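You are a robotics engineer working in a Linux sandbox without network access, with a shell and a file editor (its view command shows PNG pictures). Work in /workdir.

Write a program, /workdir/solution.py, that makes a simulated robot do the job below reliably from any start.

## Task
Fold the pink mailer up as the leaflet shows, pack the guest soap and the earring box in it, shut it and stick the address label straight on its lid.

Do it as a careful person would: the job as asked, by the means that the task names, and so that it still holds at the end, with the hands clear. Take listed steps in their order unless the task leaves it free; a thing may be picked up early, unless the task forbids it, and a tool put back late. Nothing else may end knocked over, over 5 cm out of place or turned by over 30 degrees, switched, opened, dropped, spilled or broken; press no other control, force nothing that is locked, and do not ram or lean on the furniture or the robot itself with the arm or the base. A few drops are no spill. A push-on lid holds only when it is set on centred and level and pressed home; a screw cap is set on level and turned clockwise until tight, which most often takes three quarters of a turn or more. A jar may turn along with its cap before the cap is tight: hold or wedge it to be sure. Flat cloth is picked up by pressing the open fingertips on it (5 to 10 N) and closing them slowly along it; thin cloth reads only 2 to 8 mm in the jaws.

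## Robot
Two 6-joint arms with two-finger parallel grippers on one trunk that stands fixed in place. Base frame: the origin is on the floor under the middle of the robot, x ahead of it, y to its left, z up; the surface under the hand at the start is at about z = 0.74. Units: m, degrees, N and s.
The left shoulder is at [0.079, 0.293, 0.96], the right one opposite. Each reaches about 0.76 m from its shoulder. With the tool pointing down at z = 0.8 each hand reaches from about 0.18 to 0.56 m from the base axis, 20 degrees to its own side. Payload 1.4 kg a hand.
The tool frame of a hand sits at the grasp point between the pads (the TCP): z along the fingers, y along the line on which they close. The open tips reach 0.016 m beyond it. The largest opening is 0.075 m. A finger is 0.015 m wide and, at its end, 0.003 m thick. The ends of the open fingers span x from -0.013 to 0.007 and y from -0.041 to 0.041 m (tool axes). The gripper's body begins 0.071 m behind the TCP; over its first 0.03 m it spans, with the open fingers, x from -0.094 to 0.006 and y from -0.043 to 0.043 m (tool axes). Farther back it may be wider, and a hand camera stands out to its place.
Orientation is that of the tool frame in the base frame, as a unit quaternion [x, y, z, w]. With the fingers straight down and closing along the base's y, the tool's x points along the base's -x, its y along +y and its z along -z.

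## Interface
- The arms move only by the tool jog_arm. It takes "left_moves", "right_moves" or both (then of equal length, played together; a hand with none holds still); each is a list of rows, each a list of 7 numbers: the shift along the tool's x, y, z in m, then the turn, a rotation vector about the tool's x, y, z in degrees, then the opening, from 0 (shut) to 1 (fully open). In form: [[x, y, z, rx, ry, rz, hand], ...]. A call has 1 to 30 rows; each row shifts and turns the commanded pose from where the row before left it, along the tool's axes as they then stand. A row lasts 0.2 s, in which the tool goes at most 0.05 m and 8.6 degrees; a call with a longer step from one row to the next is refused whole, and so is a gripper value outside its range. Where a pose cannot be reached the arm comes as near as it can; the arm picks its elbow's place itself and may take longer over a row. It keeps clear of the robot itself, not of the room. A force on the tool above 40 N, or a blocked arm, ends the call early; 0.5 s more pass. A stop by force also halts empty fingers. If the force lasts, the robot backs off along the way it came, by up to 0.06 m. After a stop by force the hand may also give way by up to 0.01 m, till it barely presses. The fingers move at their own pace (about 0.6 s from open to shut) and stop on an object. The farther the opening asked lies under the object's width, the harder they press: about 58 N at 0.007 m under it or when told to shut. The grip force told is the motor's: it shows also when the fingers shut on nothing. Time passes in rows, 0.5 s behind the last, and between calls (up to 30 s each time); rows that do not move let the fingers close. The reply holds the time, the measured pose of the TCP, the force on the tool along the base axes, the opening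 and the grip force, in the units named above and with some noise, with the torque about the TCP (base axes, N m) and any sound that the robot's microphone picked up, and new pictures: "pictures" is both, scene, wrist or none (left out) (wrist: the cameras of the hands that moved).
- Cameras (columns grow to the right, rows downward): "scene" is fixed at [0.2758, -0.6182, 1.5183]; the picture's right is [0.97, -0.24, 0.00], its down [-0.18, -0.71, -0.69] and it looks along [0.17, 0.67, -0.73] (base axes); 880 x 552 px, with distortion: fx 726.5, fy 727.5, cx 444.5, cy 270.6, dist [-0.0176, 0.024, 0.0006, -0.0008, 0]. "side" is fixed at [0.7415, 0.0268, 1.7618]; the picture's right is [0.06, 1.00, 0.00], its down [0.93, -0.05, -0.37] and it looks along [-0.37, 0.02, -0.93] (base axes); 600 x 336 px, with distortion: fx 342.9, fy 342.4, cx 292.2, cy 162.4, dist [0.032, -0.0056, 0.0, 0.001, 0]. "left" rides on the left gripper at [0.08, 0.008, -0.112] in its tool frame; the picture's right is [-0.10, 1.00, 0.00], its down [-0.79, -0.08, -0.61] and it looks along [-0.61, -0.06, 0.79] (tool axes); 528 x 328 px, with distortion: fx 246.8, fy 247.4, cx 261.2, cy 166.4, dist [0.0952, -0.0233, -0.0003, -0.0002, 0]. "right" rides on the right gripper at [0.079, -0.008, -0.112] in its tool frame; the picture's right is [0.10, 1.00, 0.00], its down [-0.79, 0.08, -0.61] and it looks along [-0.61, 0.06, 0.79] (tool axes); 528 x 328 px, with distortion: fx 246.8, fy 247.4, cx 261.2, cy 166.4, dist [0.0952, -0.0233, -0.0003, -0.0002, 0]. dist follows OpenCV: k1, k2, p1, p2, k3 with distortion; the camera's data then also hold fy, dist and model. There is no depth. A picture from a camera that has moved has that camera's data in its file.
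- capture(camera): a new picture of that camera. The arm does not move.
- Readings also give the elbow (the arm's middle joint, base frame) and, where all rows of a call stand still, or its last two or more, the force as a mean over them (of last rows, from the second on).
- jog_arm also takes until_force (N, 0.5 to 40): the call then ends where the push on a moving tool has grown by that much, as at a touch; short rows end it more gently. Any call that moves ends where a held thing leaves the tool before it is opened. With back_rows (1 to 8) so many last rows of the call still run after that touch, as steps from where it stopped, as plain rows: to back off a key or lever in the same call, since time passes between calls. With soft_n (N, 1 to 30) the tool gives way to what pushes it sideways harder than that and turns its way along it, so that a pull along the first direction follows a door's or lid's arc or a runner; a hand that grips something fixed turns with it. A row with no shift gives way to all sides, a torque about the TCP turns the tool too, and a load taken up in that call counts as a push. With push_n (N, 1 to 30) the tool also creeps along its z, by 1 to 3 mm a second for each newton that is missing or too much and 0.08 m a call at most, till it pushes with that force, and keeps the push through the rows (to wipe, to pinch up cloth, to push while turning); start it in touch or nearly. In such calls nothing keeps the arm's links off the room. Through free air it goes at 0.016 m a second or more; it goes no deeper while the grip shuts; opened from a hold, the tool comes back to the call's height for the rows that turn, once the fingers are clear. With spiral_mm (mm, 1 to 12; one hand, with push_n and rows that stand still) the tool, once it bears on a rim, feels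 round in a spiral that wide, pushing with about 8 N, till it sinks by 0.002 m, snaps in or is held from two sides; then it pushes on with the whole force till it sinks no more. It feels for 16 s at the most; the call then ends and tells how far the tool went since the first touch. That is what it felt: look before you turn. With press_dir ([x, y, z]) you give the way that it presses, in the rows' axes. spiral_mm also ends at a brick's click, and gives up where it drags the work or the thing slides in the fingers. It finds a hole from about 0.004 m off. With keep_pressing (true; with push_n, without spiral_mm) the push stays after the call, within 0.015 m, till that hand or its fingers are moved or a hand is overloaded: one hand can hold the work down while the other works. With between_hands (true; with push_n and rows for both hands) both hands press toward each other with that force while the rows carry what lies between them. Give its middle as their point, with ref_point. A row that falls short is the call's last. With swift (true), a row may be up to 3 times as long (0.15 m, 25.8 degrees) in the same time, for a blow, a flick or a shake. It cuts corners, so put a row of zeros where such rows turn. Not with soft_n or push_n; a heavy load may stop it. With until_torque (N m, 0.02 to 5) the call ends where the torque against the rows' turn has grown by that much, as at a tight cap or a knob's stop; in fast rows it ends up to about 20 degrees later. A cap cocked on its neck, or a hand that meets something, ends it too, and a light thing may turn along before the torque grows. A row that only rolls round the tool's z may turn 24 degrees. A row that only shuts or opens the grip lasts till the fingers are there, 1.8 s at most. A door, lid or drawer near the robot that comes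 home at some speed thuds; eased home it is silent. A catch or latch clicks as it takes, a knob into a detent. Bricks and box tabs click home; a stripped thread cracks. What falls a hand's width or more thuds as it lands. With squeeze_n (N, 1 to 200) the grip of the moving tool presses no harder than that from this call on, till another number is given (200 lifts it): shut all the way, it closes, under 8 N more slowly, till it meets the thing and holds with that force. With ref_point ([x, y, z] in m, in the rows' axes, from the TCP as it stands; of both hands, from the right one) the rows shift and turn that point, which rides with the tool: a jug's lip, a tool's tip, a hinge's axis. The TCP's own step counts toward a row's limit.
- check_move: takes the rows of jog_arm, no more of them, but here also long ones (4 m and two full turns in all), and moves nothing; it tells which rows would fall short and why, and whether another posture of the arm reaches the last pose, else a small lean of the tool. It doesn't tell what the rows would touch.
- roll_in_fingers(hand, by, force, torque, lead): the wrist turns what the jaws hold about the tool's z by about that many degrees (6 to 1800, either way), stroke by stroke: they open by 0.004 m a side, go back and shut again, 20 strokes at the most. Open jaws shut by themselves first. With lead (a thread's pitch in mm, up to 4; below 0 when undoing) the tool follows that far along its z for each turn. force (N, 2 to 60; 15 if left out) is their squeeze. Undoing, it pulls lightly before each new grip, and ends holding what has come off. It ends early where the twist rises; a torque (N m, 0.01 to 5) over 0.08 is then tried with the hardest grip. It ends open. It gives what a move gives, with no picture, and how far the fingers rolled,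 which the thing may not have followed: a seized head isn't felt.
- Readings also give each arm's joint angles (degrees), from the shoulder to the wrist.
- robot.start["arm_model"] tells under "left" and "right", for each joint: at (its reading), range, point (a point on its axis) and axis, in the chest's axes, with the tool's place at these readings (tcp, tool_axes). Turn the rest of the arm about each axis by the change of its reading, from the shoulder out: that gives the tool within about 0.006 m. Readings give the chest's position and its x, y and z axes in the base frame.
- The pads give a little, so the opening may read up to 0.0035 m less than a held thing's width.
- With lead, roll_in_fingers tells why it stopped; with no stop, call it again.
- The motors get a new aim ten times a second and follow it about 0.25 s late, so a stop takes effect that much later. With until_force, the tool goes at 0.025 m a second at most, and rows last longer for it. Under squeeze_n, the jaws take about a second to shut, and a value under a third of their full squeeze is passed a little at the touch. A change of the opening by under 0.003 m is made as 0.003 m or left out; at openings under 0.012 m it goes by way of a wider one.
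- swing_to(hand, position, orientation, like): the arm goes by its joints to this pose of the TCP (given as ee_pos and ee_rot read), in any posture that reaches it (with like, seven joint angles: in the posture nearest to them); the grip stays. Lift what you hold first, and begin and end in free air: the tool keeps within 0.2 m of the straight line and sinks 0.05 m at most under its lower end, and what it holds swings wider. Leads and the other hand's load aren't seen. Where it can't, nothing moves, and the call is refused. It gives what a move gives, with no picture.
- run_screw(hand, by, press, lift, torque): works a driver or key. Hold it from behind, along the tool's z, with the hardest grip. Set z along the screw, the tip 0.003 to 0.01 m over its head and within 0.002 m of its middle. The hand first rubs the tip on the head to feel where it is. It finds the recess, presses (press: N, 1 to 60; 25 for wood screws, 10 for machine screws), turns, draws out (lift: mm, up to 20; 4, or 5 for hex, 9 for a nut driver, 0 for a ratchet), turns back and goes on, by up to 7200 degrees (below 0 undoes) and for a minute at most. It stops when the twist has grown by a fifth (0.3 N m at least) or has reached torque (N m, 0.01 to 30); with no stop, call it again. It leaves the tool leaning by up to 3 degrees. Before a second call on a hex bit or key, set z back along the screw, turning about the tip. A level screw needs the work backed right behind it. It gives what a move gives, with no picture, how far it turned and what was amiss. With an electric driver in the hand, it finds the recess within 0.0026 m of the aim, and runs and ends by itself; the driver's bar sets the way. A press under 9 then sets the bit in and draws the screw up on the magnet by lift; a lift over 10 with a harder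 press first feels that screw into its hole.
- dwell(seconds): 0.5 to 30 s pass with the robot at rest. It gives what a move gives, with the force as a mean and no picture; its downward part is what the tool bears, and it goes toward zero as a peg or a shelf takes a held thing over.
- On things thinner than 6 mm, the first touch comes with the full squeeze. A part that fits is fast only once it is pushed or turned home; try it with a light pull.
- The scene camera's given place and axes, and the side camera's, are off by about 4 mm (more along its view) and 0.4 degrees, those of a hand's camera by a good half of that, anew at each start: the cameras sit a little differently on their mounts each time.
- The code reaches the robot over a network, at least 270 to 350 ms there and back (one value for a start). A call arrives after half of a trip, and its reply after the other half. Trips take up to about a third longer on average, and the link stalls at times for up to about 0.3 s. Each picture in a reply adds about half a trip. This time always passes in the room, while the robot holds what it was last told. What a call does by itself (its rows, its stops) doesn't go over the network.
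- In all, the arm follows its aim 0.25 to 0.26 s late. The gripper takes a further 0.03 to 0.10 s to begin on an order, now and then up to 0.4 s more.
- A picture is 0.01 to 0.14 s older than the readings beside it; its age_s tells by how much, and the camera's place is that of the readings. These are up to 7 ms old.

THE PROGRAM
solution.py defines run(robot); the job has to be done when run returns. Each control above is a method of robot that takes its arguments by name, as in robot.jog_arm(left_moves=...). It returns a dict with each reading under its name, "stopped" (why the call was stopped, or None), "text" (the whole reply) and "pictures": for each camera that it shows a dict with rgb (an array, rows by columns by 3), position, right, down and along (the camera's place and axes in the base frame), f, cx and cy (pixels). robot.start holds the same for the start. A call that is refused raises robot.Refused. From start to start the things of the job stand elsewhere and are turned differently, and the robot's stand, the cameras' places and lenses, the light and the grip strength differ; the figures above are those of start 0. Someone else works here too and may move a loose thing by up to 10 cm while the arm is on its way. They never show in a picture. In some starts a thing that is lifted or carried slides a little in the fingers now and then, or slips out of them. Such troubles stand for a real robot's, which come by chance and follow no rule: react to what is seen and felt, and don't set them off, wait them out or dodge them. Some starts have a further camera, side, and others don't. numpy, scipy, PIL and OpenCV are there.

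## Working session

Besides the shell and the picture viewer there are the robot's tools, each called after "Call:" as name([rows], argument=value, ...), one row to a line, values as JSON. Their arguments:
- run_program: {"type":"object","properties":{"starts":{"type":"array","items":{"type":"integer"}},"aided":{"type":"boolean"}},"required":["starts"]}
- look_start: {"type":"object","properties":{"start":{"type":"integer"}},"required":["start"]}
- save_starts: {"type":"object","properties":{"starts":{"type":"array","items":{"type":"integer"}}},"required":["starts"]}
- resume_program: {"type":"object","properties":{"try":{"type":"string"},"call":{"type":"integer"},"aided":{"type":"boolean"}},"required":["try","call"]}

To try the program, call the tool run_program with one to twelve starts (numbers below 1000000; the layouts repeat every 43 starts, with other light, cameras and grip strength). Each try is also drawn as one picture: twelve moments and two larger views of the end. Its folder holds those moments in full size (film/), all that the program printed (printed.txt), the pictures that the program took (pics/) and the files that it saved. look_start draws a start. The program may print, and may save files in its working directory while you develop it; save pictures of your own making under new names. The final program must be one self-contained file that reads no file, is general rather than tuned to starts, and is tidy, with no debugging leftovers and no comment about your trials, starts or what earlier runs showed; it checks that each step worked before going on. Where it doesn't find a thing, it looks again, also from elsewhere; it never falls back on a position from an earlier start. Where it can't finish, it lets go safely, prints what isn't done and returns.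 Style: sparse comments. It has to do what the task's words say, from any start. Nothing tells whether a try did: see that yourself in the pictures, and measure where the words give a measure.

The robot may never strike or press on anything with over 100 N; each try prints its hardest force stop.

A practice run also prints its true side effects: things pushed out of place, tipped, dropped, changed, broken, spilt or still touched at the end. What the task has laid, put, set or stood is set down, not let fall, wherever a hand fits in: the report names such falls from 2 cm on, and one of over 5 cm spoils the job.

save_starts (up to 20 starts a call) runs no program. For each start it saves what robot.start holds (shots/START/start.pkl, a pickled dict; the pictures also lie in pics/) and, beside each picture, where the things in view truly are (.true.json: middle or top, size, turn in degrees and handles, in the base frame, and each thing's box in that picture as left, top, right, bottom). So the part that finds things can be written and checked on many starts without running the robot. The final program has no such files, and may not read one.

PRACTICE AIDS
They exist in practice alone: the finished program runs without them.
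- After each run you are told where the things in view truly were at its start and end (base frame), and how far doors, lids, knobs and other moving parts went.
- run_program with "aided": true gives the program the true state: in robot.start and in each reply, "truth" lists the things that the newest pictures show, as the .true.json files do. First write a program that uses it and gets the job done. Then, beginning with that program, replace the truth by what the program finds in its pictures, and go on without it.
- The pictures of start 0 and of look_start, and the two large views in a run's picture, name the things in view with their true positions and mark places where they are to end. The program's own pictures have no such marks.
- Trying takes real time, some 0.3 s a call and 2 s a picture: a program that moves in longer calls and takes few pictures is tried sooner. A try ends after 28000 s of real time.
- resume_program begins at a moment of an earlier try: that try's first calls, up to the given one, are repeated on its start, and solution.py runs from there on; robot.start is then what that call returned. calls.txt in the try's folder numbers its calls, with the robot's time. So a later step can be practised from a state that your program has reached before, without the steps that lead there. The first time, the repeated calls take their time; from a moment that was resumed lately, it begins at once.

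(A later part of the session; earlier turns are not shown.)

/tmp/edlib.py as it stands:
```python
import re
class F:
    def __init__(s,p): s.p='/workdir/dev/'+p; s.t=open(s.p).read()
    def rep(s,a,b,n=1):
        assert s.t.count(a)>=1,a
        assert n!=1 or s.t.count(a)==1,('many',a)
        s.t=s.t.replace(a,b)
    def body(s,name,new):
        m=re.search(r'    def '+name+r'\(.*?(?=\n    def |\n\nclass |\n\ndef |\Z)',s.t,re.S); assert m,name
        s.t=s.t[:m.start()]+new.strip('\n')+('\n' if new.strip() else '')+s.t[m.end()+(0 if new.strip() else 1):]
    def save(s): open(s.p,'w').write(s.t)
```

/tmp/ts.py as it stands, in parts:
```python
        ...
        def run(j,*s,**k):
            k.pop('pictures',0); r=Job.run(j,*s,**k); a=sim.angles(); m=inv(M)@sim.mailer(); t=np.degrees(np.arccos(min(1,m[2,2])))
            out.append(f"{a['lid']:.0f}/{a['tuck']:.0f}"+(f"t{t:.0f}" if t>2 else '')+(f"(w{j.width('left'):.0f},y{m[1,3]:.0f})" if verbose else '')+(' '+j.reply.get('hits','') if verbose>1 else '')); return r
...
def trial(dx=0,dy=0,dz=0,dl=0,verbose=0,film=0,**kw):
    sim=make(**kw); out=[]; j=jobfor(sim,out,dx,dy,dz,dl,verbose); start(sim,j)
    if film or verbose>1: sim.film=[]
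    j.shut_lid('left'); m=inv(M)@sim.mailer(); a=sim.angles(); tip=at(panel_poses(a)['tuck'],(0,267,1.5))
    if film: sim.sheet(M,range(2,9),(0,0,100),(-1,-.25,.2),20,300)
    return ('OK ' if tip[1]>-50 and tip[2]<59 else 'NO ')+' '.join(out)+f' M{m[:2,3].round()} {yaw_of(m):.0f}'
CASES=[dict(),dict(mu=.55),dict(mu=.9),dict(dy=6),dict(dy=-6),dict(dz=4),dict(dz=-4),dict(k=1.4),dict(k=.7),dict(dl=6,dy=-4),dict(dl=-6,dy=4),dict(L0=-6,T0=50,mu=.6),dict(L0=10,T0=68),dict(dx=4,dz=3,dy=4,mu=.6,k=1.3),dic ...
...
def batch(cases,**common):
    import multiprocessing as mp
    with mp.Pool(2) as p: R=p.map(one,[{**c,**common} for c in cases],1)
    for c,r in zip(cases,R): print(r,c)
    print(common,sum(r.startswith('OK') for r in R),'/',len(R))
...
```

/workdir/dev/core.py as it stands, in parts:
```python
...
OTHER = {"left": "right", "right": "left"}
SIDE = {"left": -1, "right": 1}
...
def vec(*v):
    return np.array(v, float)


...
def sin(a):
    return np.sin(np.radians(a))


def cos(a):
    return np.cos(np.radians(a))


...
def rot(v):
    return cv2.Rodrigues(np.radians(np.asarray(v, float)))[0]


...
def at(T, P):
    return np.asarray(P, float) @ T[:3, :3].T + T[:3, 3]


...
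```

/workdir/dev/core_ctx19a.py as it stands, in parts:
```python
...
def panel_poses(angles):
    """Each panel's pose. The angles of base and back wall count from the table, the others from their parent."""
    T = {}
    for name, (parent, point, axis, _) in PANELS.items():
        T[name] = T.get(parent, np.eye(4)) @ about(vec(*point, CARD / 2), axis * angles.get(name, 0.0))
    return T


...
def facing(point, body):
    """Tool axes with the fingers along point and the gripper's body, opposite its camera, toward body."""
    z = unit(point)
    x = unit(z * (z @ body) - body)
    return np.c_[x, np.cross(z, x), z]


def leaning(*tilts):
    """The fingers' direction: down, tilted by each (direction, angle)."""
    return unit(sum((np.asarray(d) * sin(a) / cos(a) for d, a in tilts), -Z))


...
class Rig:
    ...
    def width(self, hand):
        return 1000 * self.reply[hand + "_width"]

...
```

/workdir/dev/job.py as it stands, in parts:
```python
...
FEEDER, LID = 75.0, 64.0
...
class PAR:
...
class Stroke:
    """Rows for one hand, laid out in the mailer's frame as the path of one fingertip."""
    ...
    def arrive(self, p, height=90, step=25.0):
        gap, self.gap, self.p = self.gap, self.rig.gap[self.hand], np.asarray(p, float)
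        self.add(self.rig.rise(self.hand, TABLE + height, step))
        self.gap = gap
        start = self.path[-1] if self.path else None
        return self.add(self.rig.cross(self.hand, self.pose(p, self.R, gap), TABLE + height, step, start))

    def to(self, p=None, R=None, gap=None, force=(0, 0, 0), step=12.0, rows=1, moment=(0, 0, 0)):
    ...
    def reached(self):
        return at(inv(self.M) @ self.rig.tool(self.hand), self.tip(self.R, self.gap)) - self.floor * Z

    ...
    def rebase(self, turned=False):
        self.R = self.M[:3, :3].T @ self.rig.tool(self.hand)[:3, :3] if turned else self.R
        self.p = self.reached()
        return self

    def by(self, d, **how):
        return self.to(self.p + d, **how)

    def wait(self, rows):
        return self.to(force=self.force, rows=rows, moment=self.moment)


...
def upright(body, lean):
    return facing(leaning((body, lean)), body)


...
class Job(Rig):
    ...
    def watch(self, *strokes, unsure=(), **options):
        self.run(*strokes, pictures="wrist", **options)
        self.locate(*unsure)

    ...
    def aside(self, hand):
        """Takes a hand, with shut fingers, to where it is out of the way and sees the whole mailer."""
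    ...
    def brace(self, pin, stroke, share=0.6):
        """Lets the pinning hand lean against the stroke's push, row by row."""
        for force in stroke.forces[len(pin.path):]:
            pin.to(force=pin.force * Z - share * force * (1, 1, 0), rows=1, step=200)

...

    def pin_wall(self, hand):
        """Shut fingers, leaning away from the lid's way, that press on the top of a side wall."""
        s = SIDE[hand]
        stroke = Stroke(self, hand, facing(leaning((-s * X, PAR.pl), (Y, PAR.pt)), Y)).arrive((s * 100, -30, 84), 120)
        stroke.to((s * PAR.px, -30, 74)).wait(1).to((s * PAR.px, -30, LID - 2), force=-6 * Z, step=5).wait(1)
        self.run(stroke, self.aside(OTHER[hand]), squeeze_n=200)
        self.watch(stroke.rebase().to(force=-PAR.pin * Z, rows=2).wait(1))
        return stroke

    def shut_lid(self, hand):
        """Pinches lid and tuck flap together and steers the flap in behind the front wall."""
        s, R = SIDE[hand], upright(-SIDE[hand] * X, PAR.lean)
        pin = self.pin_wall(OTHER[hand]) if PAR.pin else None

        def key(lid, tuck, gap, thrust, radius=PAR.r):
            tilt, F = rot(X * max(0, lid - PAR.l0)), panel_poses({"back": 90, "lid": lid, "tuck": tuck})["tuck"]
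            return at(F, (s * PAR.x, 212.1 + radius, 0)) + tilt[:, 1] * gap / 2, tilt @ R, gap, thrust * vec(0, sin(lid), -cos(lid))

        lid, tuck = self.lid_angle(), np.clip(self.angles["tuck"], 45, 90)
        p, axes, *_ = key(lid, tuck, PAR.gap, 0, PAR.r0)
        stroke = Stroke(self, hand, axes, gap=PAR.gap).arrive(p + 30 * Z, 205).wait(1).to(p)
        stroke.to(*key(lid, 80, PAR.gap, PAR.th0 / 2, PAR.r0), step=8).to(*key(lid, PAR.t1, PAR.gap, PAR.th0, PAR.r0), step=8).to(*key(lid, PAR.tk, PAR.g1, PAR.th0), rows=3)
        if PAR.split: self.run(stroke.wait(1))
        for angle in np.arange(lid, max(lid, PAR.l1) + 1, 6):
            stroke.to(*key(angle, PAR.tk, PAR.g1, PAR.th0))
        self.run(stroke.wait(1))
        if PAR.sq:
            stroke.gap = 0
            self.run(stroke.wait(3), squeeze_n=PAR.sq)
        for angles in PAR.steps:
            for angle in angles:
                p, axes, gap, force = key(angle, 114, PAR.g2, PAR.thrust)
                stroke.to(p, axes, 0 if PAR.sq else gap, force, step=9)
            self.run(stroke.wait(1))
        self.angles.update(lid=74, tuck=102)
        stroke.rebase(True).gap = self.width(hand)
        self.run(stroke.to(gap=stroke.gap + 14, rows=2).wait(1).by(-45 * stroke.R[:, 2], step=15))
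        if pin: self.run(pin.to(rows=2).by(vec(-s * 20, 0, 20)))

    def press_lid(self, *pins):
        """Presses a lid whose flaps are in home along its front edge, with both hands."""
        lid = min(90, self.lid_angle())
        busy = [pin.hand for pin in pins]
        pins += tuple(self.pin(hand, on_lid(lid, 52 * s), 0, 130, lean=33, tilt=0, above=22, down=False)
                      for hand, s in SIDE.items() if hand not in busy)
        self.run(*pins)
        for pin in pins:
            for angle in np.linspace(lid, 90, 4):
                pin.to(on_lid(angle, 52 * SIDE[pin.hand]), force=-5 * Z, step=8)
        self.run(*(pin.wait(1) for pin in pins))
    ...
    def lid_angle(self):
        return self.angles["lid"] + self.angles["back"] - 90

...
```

View /workdir/out/a.png

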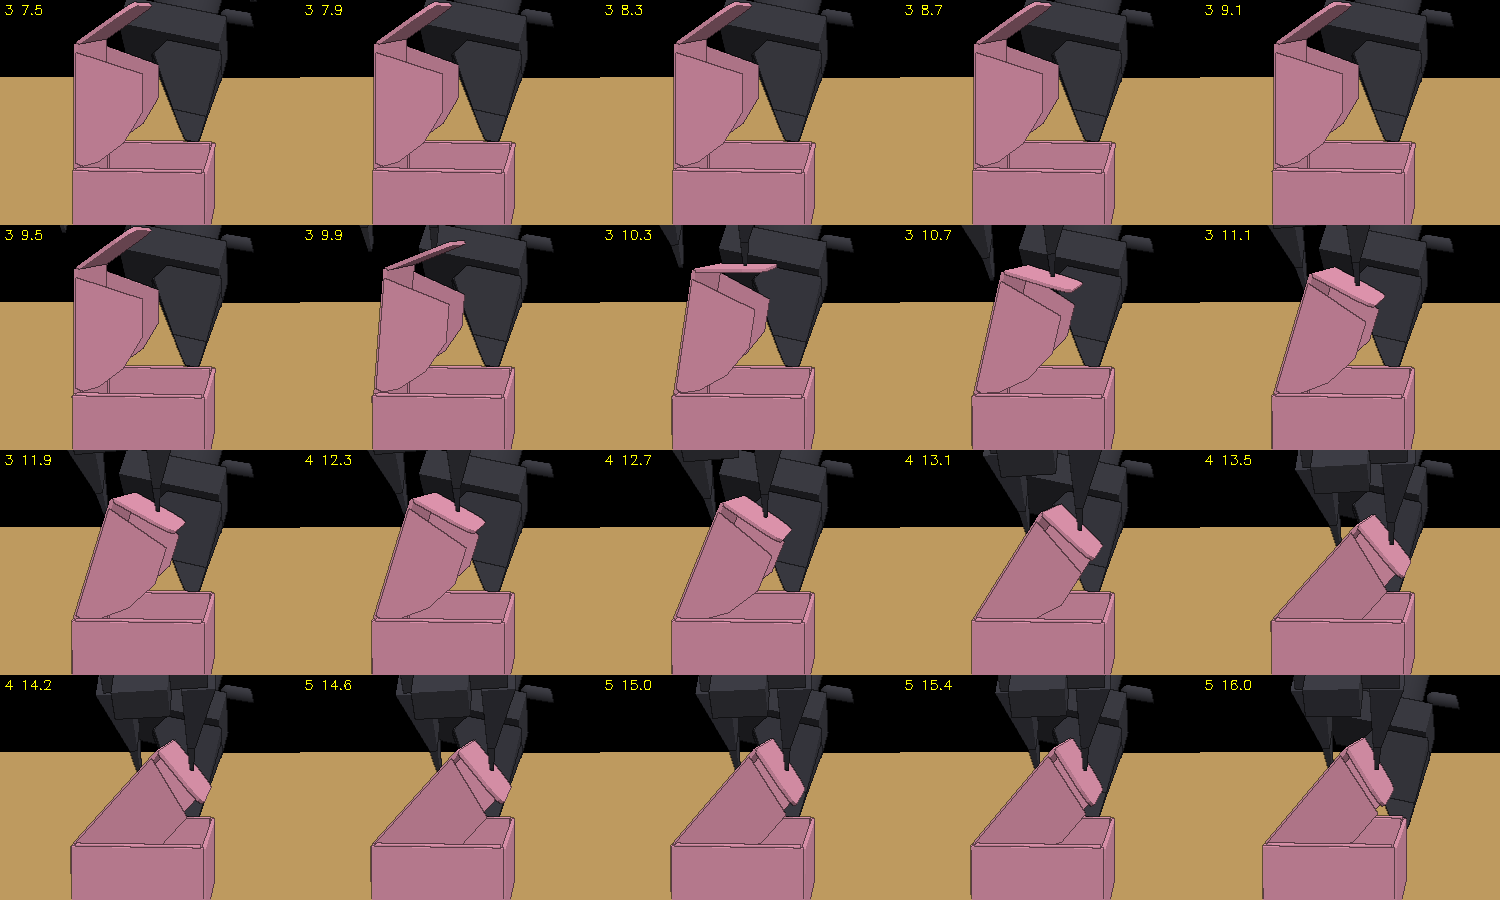

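```bash
cd /workdir; python3 - <<'E'
import sys; sys.path.insert(0,'/tmp')
from edlib import F
f=F('job.py')
f.body('pin_wall','''
    def pin_wall(self, hand):
        """Shut fingers, leaning away from the lid's way, that press on the top of a side wall."""
        s = SIDE[hand]
        stroke = Stroke(self, hand, facing(leaning((-s * X, PAR.pl), (Y, PAR.pt)), Y)).arrive((s * 97, -30, 86), 120)
        self.watch(stroke.to((s * PAR.px, -30, 76)).wait(1), self.aside(OTHER[hand]), squeeze_n=200)
        miss = np.clip(stroke.p - stroke.reached(), -5, 5) * X
        self.run(stroke.to(vec(s * PAR.px, -30, LID - 5) + miss, step=6).wait(1))
        self.run(stroke.rebase().to(force=-PAR.pin * Z - s * PAR.inw * X, rows=2).wait(1))
        return stroke
''')
f.body('shut_lid','''
    def shut_lid(self, hand):
        """Pinches lid and tuck flap together and steers the flap in behind the front wall."""
        s, R = SIDE[hand], upright(-SIDE[hand] * X, PAR.lean)
        pin = self.pin_wall(OTHER[hand])
        lid0, tuck0 = self.lid_angle(), np.clip(self.angles["tuck"], 45, 90)

        def key(lid, tuck, gap, radius=PAR.r, share=1):
            tilt, F = rot(X * max(0, lid - PAR.l0)), panel_poses({"back": 90, "lid": lid, "tuck": tuck})["tuck"]
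            push = PAR.kk * max(0, tuck - tuck0) / radius
            drag = (PAR.kk * min(lid - lid0, 12 + 0.45 * lid) - push * (radius + 100 * cos(tuck))) / (100 * sin(tuck))
            force = F[:3, :3] @ (share * push * Z + (share * max(drag, -0.5 * push)) * Y)
            return at(F, (s * PAR.x, 212.1 + radius, 0)) + tilt[:, 1] * gap / 2, tilt @ R, gap, force

        p, axes, *_ = key(lid0, tuck0, PAR.gap, PAR.r0)
        stroke = Stroke(self, hand, axes, gap=PAR.gap).arrive(p + 30 * Z, 205).wait(1).to(p)
        for tuck in (80, 100):
            stroke.to(*key(lid0, max(tuck, tuck0), PAR.gap, PAR.r0), step=8)
        stroke.to(*key(lid0 + 3, PAR.tk, PAR.gap), step=8)
        if PAR.split: self.run(stroke.wait(1))
        for angle in np.arange(lid0 + 6, max(lid0 + 6, PAR.l1) + 1, 6):
            stroke.to(*key(angle, PAR.tk, PAR.gap))
        self.brace(pin, stroke.wait(1), PAR.br)
        self.run(stroke, pin)
        if PAR.sq:
            stroke.to(*key(angle, 114, PAR.g2, share=PAR.sh)[:2], 0, key(angle, 114, PAR.g2, share=PAR.sh)[3], rows=4)
            stroke.gaps = [0] * len(stroke.gaps)
            self.brace(pin, stroke.wait(1), PAR.br)
            self.run(stroke, pin, squeeze_n=PAR.sq)
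        for angles in PAR.steps:
            for angle in angles:
                p, axes, gap, force = key(angle, 114 if PAR.sq else PAR.tk, PAR.g2, share=PAR.sh)
                stroke.to(p, axes, 0 if PAR.sq else gap, force, step=9)
            self.brace(pin, stroke.wait(1), PAR.br)
            self.run(stroke, pin)
        self.angles.update(lid=74, tuck=102)
        stroke.rebase(True).gap = self.width(hand)
        self.run(stroke.to(gap=stroke.gap + 14, rows=2).wait(1).by(-45 * stroke.R[:, 2], step=15), pin.to(force=pin.force * Z, rows=2))
        self.run(pin.to(rows=2).by(vec(-s * 20, 0, 20)))
''')
import re
f.t=re.sub(r"    lean=30;.*","    lean=38; x=-30; pin=16; inw=0.5; pl=32; pt=15; px=86; r=40; r0=36; gap=56; tk=118; kk=4; br=0.5; split=1; l0=32; l1=30; g2=42; sh=0.5; sq=9; steps=((36,42,48),(53,58),(62,66))",f.t)
f.save()
E
cat > /tmp/b1.py <<'E'
import sys; sys.path.insert(0,'/tmp')
from ts import *
for a in sys.argv[1:]: batch(CASES,**eval('dict('+a+')'))
E
export OMP_NUM_THREADS=1; time python3 /tmp/b1.py verbose=1 verbose=1,sq=0,sh=1,g2=50
```

```text
OK 0/56(w-2,y-0) 0/55(w-2,y1) 0/54(w-2,y1) 16/110(w56,y1) 41/106(w56,y1) 38/114(w37,y2) 55/114(w36,y3) 65/114(w36,y3) 71/114(w35,y4) 73/102(w49,y10) 72/102(w49,y9) M[6. 9.] -5 {}
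NO 0/56(w-2,y-0) 0/55(w-2,y1) 0/54(w-2,y1) 27/95(w56,y1) 50/93(w56,y2) 47/95(w30,y4) 65/95(w29,y5) 75/59(w-1,y22) 76/57(w-1,y22) 54/56(w13,y21) 54/56(w13,y21) M[16. 21.] -11 {'mu': 0.55}
OK 0/56(w-2,y-0) 0/55(w-2,y1) 0/54(w-2,y1) 11/113(w56,y1) 37/110(w56,y1) 34/114(w42,y1) 51/114(w42,y2) 61/114(w41,y2) 68/114(w41,y2) 69/103(w55,y6) 69/103(w55,y6) M[3. 6.] -3 {'mu': 0.9}
OK 0/56(w-2,y-0) 0/55(w-2,y1) 0/54(w-2,y1) 18/110(w56,y1) 44/106(w56,y1) 41/114(w34,y1) 59/113(w34,y3) 69/113(w34,y5) 75/113(w32,y9) 76/100(w46,y13) 76/100(w46,y13) M[ 7. 13.] -6 {'dy': 6}
OK 0/56(w-2,y-0) 0/55(w-2,y1) 0/54(w-2,y1) 15/108(w56,y1) 39/104(w56,y1) 35/114(w40,y1) 51/114(w39,y1) 60/114(w39,y1) 67/114(w38,y2) 68/103(w52,y9) 68/103(w52,y9) M[6. 9.] -5 {'dy': -6}
OK 0/56(w-2,y-0) 0/55(w-2,y0) 0/54(w-2,y-0) 13/107(w56,y0) 39/105(w56,y0) 35/114(w36,y0) 52/114(w35,y0) 63/114(w35,y1) 70/114(w35,y1) 73/102(w49,y1) 73/102(w49,y1) M[0. 1.] -0 {'dz': 4}
OK 0/56(w-2,y-0) 0/55(w-2,y2) 0/54(w-2,y2) 20/112(w56,y2) 44/106(w56,y3) 40/114(w39,y3) 57/114(w38,y4) 67/114(w38,y4) 73/114(w36,y5) 73/102(w50,y8) 73/102(w50,y8) M[1. 8.] -3 {'dz': -4}
NO 0/55(w-2,y-0) 0/54(w-2,y1) 0/54(w-2,y1) 19/102(w56,y1) 42/99(w56,y1) 40/102(w41,y2) 57/102(w40,y3) 59/102(w37,y11) 59/102(w33,y19) 38/59(w47,y28) 38/59(w47,y27) M[25. 27.] -9 {'k': 1.4}
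OK 0/57(w-2,y-0) 0/56(w-2,y1) 0/55(w-2,y1) 15/114(w56,y1) 40/113(w56,y1) 38/114(w37,y2) 55/114(w37,y2) 65/114(w36,y3) 72/114(w35,y4) 73/102(w49,y9) 73/102(w49,y8) M[5. 8.] -4 {'k': 0.7}
NO 0/56(w-2,y-0) 0/55(w-2,y1) 0/54(w-2,y1) 0/54(w56,y1) 5/65(w56,y1) 4/65(w52,y-0) 21/65(w51,y-3) 31/65(w51,y-5) 39/65(w51,y-5) 32/59(w66,y-6) 32/57(w66,y-6) M[ 2. -6.] 1 {'dl': 6, 'dy': -4}
NO 0/56(w-2,y-0) 0/55(w-2,y1) 0/54(w-2,y1) 21/100(w56,y1) 50/95(w56,y1) 48/98(w30,y1) 67/93(w31,y2) 77/82(w28,y10) 81/78(w24,y19) 58/60(w38,y19) 58/60(w38,y19) M[10. 19.] -9 {'dl': -6, 'dy': 4}
NO -3/46(w-2,y-0) -4/45(w-2,y1) -4/44(w-2,y1) 25/44(w56,y1) 47/44(w56,y1) 36/44(w-1,y-0) 56/43(w-1,y-1) 66/43(w-1,y-1) 71/43(w-1,y-1) 58/43(w13,y-2) 58/43(w13,y-2) M[ 0. -2.] 1 {'L0': -6, 'T0': 50, 'mu': 0.6}
OK 7/64(w-2,y-0) 6/63(w-2,y1) 6/62(w-2,y1) 12/113(w56,y1) 33/113(w56,y1) 32/114(w45,y1) 48/114(w45,y1) 58/114(w44,y1) 65/114(w44,y2) 66/104(w58,y6) 64/104(w58,y6) M[4. 6.] -3 {'L0': 10, 'T0': 68}
NO 0/55(w-2,y-0) 0/54(w-2,y0) 0/54(w-2,y0) 23/92(w56,y0) 47/90(w56,y0) 45/91(w32,y1) 65/89(w31,y1) 76/84(w31,y2) 81/78(w28,y8) 59/60(w42,y8) 59/60(w42,y8) M[3. 8.] -3 {'dx': 4, 'dz': 3, 'dy': 4, 'mu': 0.6, 'k': 1.3}
NO 0/55(w-2,y-0) 0/54(w-2,y0) 0/54t8(w-2,y-1) 36/70(w56,y-3) 57/69(w56,y6) 54/58(w-1,y15) 65/55(w-1,y15) 69/54(w-1,y15) 71/54(w-1,y14) 56/54(w13,y5) 56/54(w13,y5) M[17.  5.] 1 {'dx': -4, 'dz': -3, 'dy': -4, 'mu': 0.6, 'k': 1.3}
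OK 0/56(w-2,y-0) 0/55(w-2,y1) 0/54(w-2,y1) 14/112(w56,y1) 40/108(w56,y1) 37/114(w37,y2) 53/114(w37,y2) 64/114(w37,y3) 69/114(w36,y5) 69/103(w50,y11) 68/103(w50,y11) M[ 9. 11.] -5 {'kl': 1.5, 'mu': 0.6}
{'verbose': 1} 9 / 16
OK 0/56(w-2,y-0) 0/55(w-2,y1) 0/54(w-2,y1) 16/110(w56,y1) 41/106(w56,y1) 58/103(w50,y5) 60/104(w50,y21) 61/104(w50,y27) 61/104(w64,y27) 61/104(w64,y27) M[22. 27.] -19 {}
NO 0/56(w-2,y-0) 0/55(w-2,y1) 0/54(w-2,y1) 27/95(w56,y1) 50/93(w56,y2) 67/89(w50,y7) 73/72(w50,y28) 75/84(w50,y29) 42/59(w64,y29) 43/58(w64,y29) M[24. 29.] -18 {'mu': 0.55}
OK 0/56(w-2,y-0) 0/55(w-2,y1) 0/54(w-2,y1) 11/113(w56,y1) 37/110(w56,y1) 54/108(w50,y5) 63/105(w50,y10) 66/104(w50,y21) 65/104(w64,y21) 65/104(w64,y21) M[13. 21.] -13 {'mu': 0.9}
OK 0/56(w-2,y-0) 0/55(w-2,y1) 0/54(w-2,y1) 18/110(w56,y1) 44/106(w56,y1) 62/104(w50,y9) 67/103(w50,y27) 68/103(w50,y28) 68/103(w64,y28) 67/103(w64,y32) M[21. 32.] -18 {'dy': 6}
NO 0/56(w-2,y-0) 0/55(w-2,y1) 0/54(w-2,y1) 15/108(w56,y1) 39/104(w56,y1) 55/101(w50,y5) 60/100(w50,y9) 65/85(w50,y31) 41/60(w64,y31) 42/59(w64,y31) M[26. 31.] -21 {'dy': -6}
OK 0/56(w-2,y-0) 0/55(w-2,y0) 0/54(w-2,y-0) 13/107(w56,y0) 39/105(w56,y0) 56/104(w50,y1) 63/105(w50,y1) 70/106(w50,y2) 70/103(w64,y2) 70/103(w64,y3) M[1. 3.] -1 {'dz': 4}
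OK 0/56(w-2,y-0) 0/55(w-2,y2) 0/54(w-2,y2) 20/112(w56,y2) 44/106(w56,y3) 59/104(w50,y6) 63/104(w50,y26) 63/104(w50,y29) 63/104(w64,y28) 63/104(w64,y30) M[20. 30.] -19 {'dz': -4}
NO 0/55(w-2,y-0) 0/54(w-2,y1) 0/54(w-2,y1) 19/102(w56,y1) 42/99(w56,y1) 60/95(w50,y7) 68/75(w50,y32) 70/84(w50,y33) 42/59(w64,y33) 42/58(w64,y33) M[26. 33.] -22 {'k': 1.4}
OK 0/57(w-2,y-0) 0/56(w-2,y1) 0/55(w-2,y1) 15/114(w56,y1) 40/113(w56,y1) 57/110(w50,y5) 66/105(w50,y9) 66/104(w50,y26) 66/104(w64,y26) 65/104(w64,y28) M[22. 28.] -18 {'k': 0.7}
NO 0/56(w-2,y-0) 0/55(w-2,y1) 0/54(w-2,y1) 0/54(w56,y1) 5/65(w56,y1) 21/66(w51,y-0) 31/66(w51,y-1) 38/65(w51,y-1) 32/59(w65,y-2) 32/57(w65,y-2) M[ 1. -2.] 1 {'dl': 6, 'dy': -4}
NO 0/56(w-2,y-0) 0/55(w-2,y1) 0/54(w-2,y1) 21/100(w56,y1) 50/95(w56,y1) 68/87(w50,y10) 73/77(w50,y29) 76/85(w50,y31) 75/59(w64,y31) 43/58(w64,y29) M[20. 29.] -17 {'dl': -6, 'dy': 4}
NO -3/46(w-2,y-0) -4/45(w-2,y1) -4/44(w-2,y1) 25/44(w56,y1) 47/44(w56,y1) 65/44(w50,y0) 75/43(w50,y0) 80/43(w50,y0) 66/43(w64,y-0) 66/44(w64,y-0) M[ 4. -0.] -1 {'L0': -6, 'T0': 50, 'mu': 0.6}
NO 7/64(w-2,y-0) 6/63(w-2,y1) 6/62(w-2,y1) 12/113(w56,y1) 33/113(w56,y1) 50/112(w50,y4) 59/110(w50,y6) 62/105(w50,y23) 41/67(w64,y24) 41/66(w64,y24) M[18. 24.] -16 {'L0': 10, 'T0': 68}
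NO 0/55(w-2,y-0) 0/54(w-2,y0) 0/54(w-2,y0) 23/92(w56,y0) 47/90(w56,y0) 66/88(w50,y1) 76/84(w50,y3) 81/79(w50,y9) 59/62(w64,y10) 59/62(w64,y10) M[ 4. 10.] -4 {'dx': 4, 'dz': 3, 'dy': 4, 'mu': 0.6, 'k': 1.3}
NO 0/55(w-2,y-0) 0/54(w-2,y0) 0/54t8(w-2,y-1) 36/70(w56,y-3) 57/69(w56,y6) 71/67(w50,y13) 78/69(w50,y14) 81/74(w50,y16) 57/60(w64,y15) 56/60(w64,y17) M[19. 17.] -4 {'dx': -4, 'dz': -3, 'dy': -4, 'mu': 0.6, 'k': 1.3}
NO 0/56(w-2,y-0) 0/55(w-2,y1) 0/54(w-2,y1) 14/112(w56,y1) 40/108(w56,y1) 57/106(w50,y4) 64/104(w50,y23) 64/104(w50,y23) 64/104(w64,y23) 42/64(w64,y27) M[23. 27.] -17 {'kl': 1.5, 'mu': 0.6}
{'verbose': 1, 'sq': 0, 'sh': 1, 'g2': 50} 6 / 16
real	1m57.356s
user	3m47.202s
sys	0m0.264s
```

```bash
cd /workdir; ls; ls dev; wc -l dev/*.py solution.py; cat solution.py; cat /tmp/edlib.py
```

```text
dev
out
pics
runs
shots
solution.py
start0
__pycache__
boot.py
common.py
core.py
core_ctx11.py
core_ctx14.py
core_ctx16.py
core_ctx17a.py
core_ctx18a.py
core_ctx19a.py
dry.py
events.py
evload.py
evs2.py
evt.py
evt2.py
evt3.py
exp.py
first.py
first_ctx14.py
first_ctx16.py
fric.py
geom.py
harness.py
job.py
job_ctx10.py
job_ctx11.py
job_ctx12.py
job_ctx14.py
job_ctx15.py
job_ctx16.py
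job_ctx17a.py
job_ctx18a.py
job_ctx19a.py
job_ctx9.py
job_old.py
kfit.py
kin.py
lib.py
lo.sh
local.py
outl.py
pics.py
probe.pkl
replay.py
scan.py
sheet.py
show.py
sim.py
stiff.py
summ.py
synth.py
t_fing.py
t_fing2.py
track_old.py
wfit.py
    10 dev/boot.py
    24 dev/common.py
   921 dev/core.py
   623 dev/core_ctx11.py
   628 dev/core_ctx14.py
   661 dev/core_ctx16.py
   702 dev/core_ctx17a.py
   917 dev/core_ctx18a.py
   921 dev/core_ctx19a.py
     5 dev/dry.py
    22 dev/events.py
    17 dev/evload.py
    18 dev/evs2.py
    29 dev/evt.py
    28 dev/evt2.py
    15 dev/evt3.py
    96 dev/exp.py
   102 dev/first.py
   118 dev/first_ctx14.py
    94 dev/first_ctx16.py
    29 dev/fric.py
    26 dev/geom.py
   124 dev/harness.py
  1251 dev/job.py
   564 dev/job_ctx10.py
   584 dev/job_ctx11.py
   600 dev/job_ctx12.py
   649 dev/job_ctx14.py
   903 dev/job_ctx15.py
   972 dev/job_ctx16.py
   967 dev/job_ctx17a.py
  1210 dev/job_ctx18a.py
  1229 dev/job_ctx19a.py
   392 dev/job_ctx9.py
   155 dev/job_old.py
    24 dev/kfit.py
    24 dev/kin.py
    74 dev/lib.py
    18 dev/local.py
    59 dev/outl.py
     8 dev/pics.py
    16 dev/replay.py
    30 dev/scan.py
    20 dev/sheet.py
    20 dev/show.py
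   148 dev/sim.py
    22 dev/stiff.py
    15 dev/summ.py
    37 dev/synth.py
    26 dev/t_fing.py
    15 dev/t_fing2.py
   156 dev/track_old.py
    35 dev/wfit.py
     4 solution.py
 16357 total
import sys; sys.path.insert(0,'/workdir/dev')
from first import *
class J(Dev,Job): FORCE=('make_walls','shut','label')
def run(robot): runjob(robot,J,script)
import re
class F:
    def __init__(s,p): s.p='/workdir/dev/'+p; s.t=open(s.p).read()
    def rep(s,a,b,n=1):
        assert s.t.count(a)>=1,a
        assert n!=1 or s.t.count(a)==1,('many',a)
        s.t=s.t.replace(a,b)
    def body(s,name,new):
        m=re.search(r'    def '+name+r'\(.*?(?=\n    def |\n\nclass |\n\ndef |\Z)',s.t,re.S); assert m,name
        s.t=s.t[:m.start()]+new.strip('\n')+('\n' if new.strip() else '')+s.t[m.end()+(0 if new.strip() else 1):]
    def save(s): open(s.p,'w').write(s.t)
```

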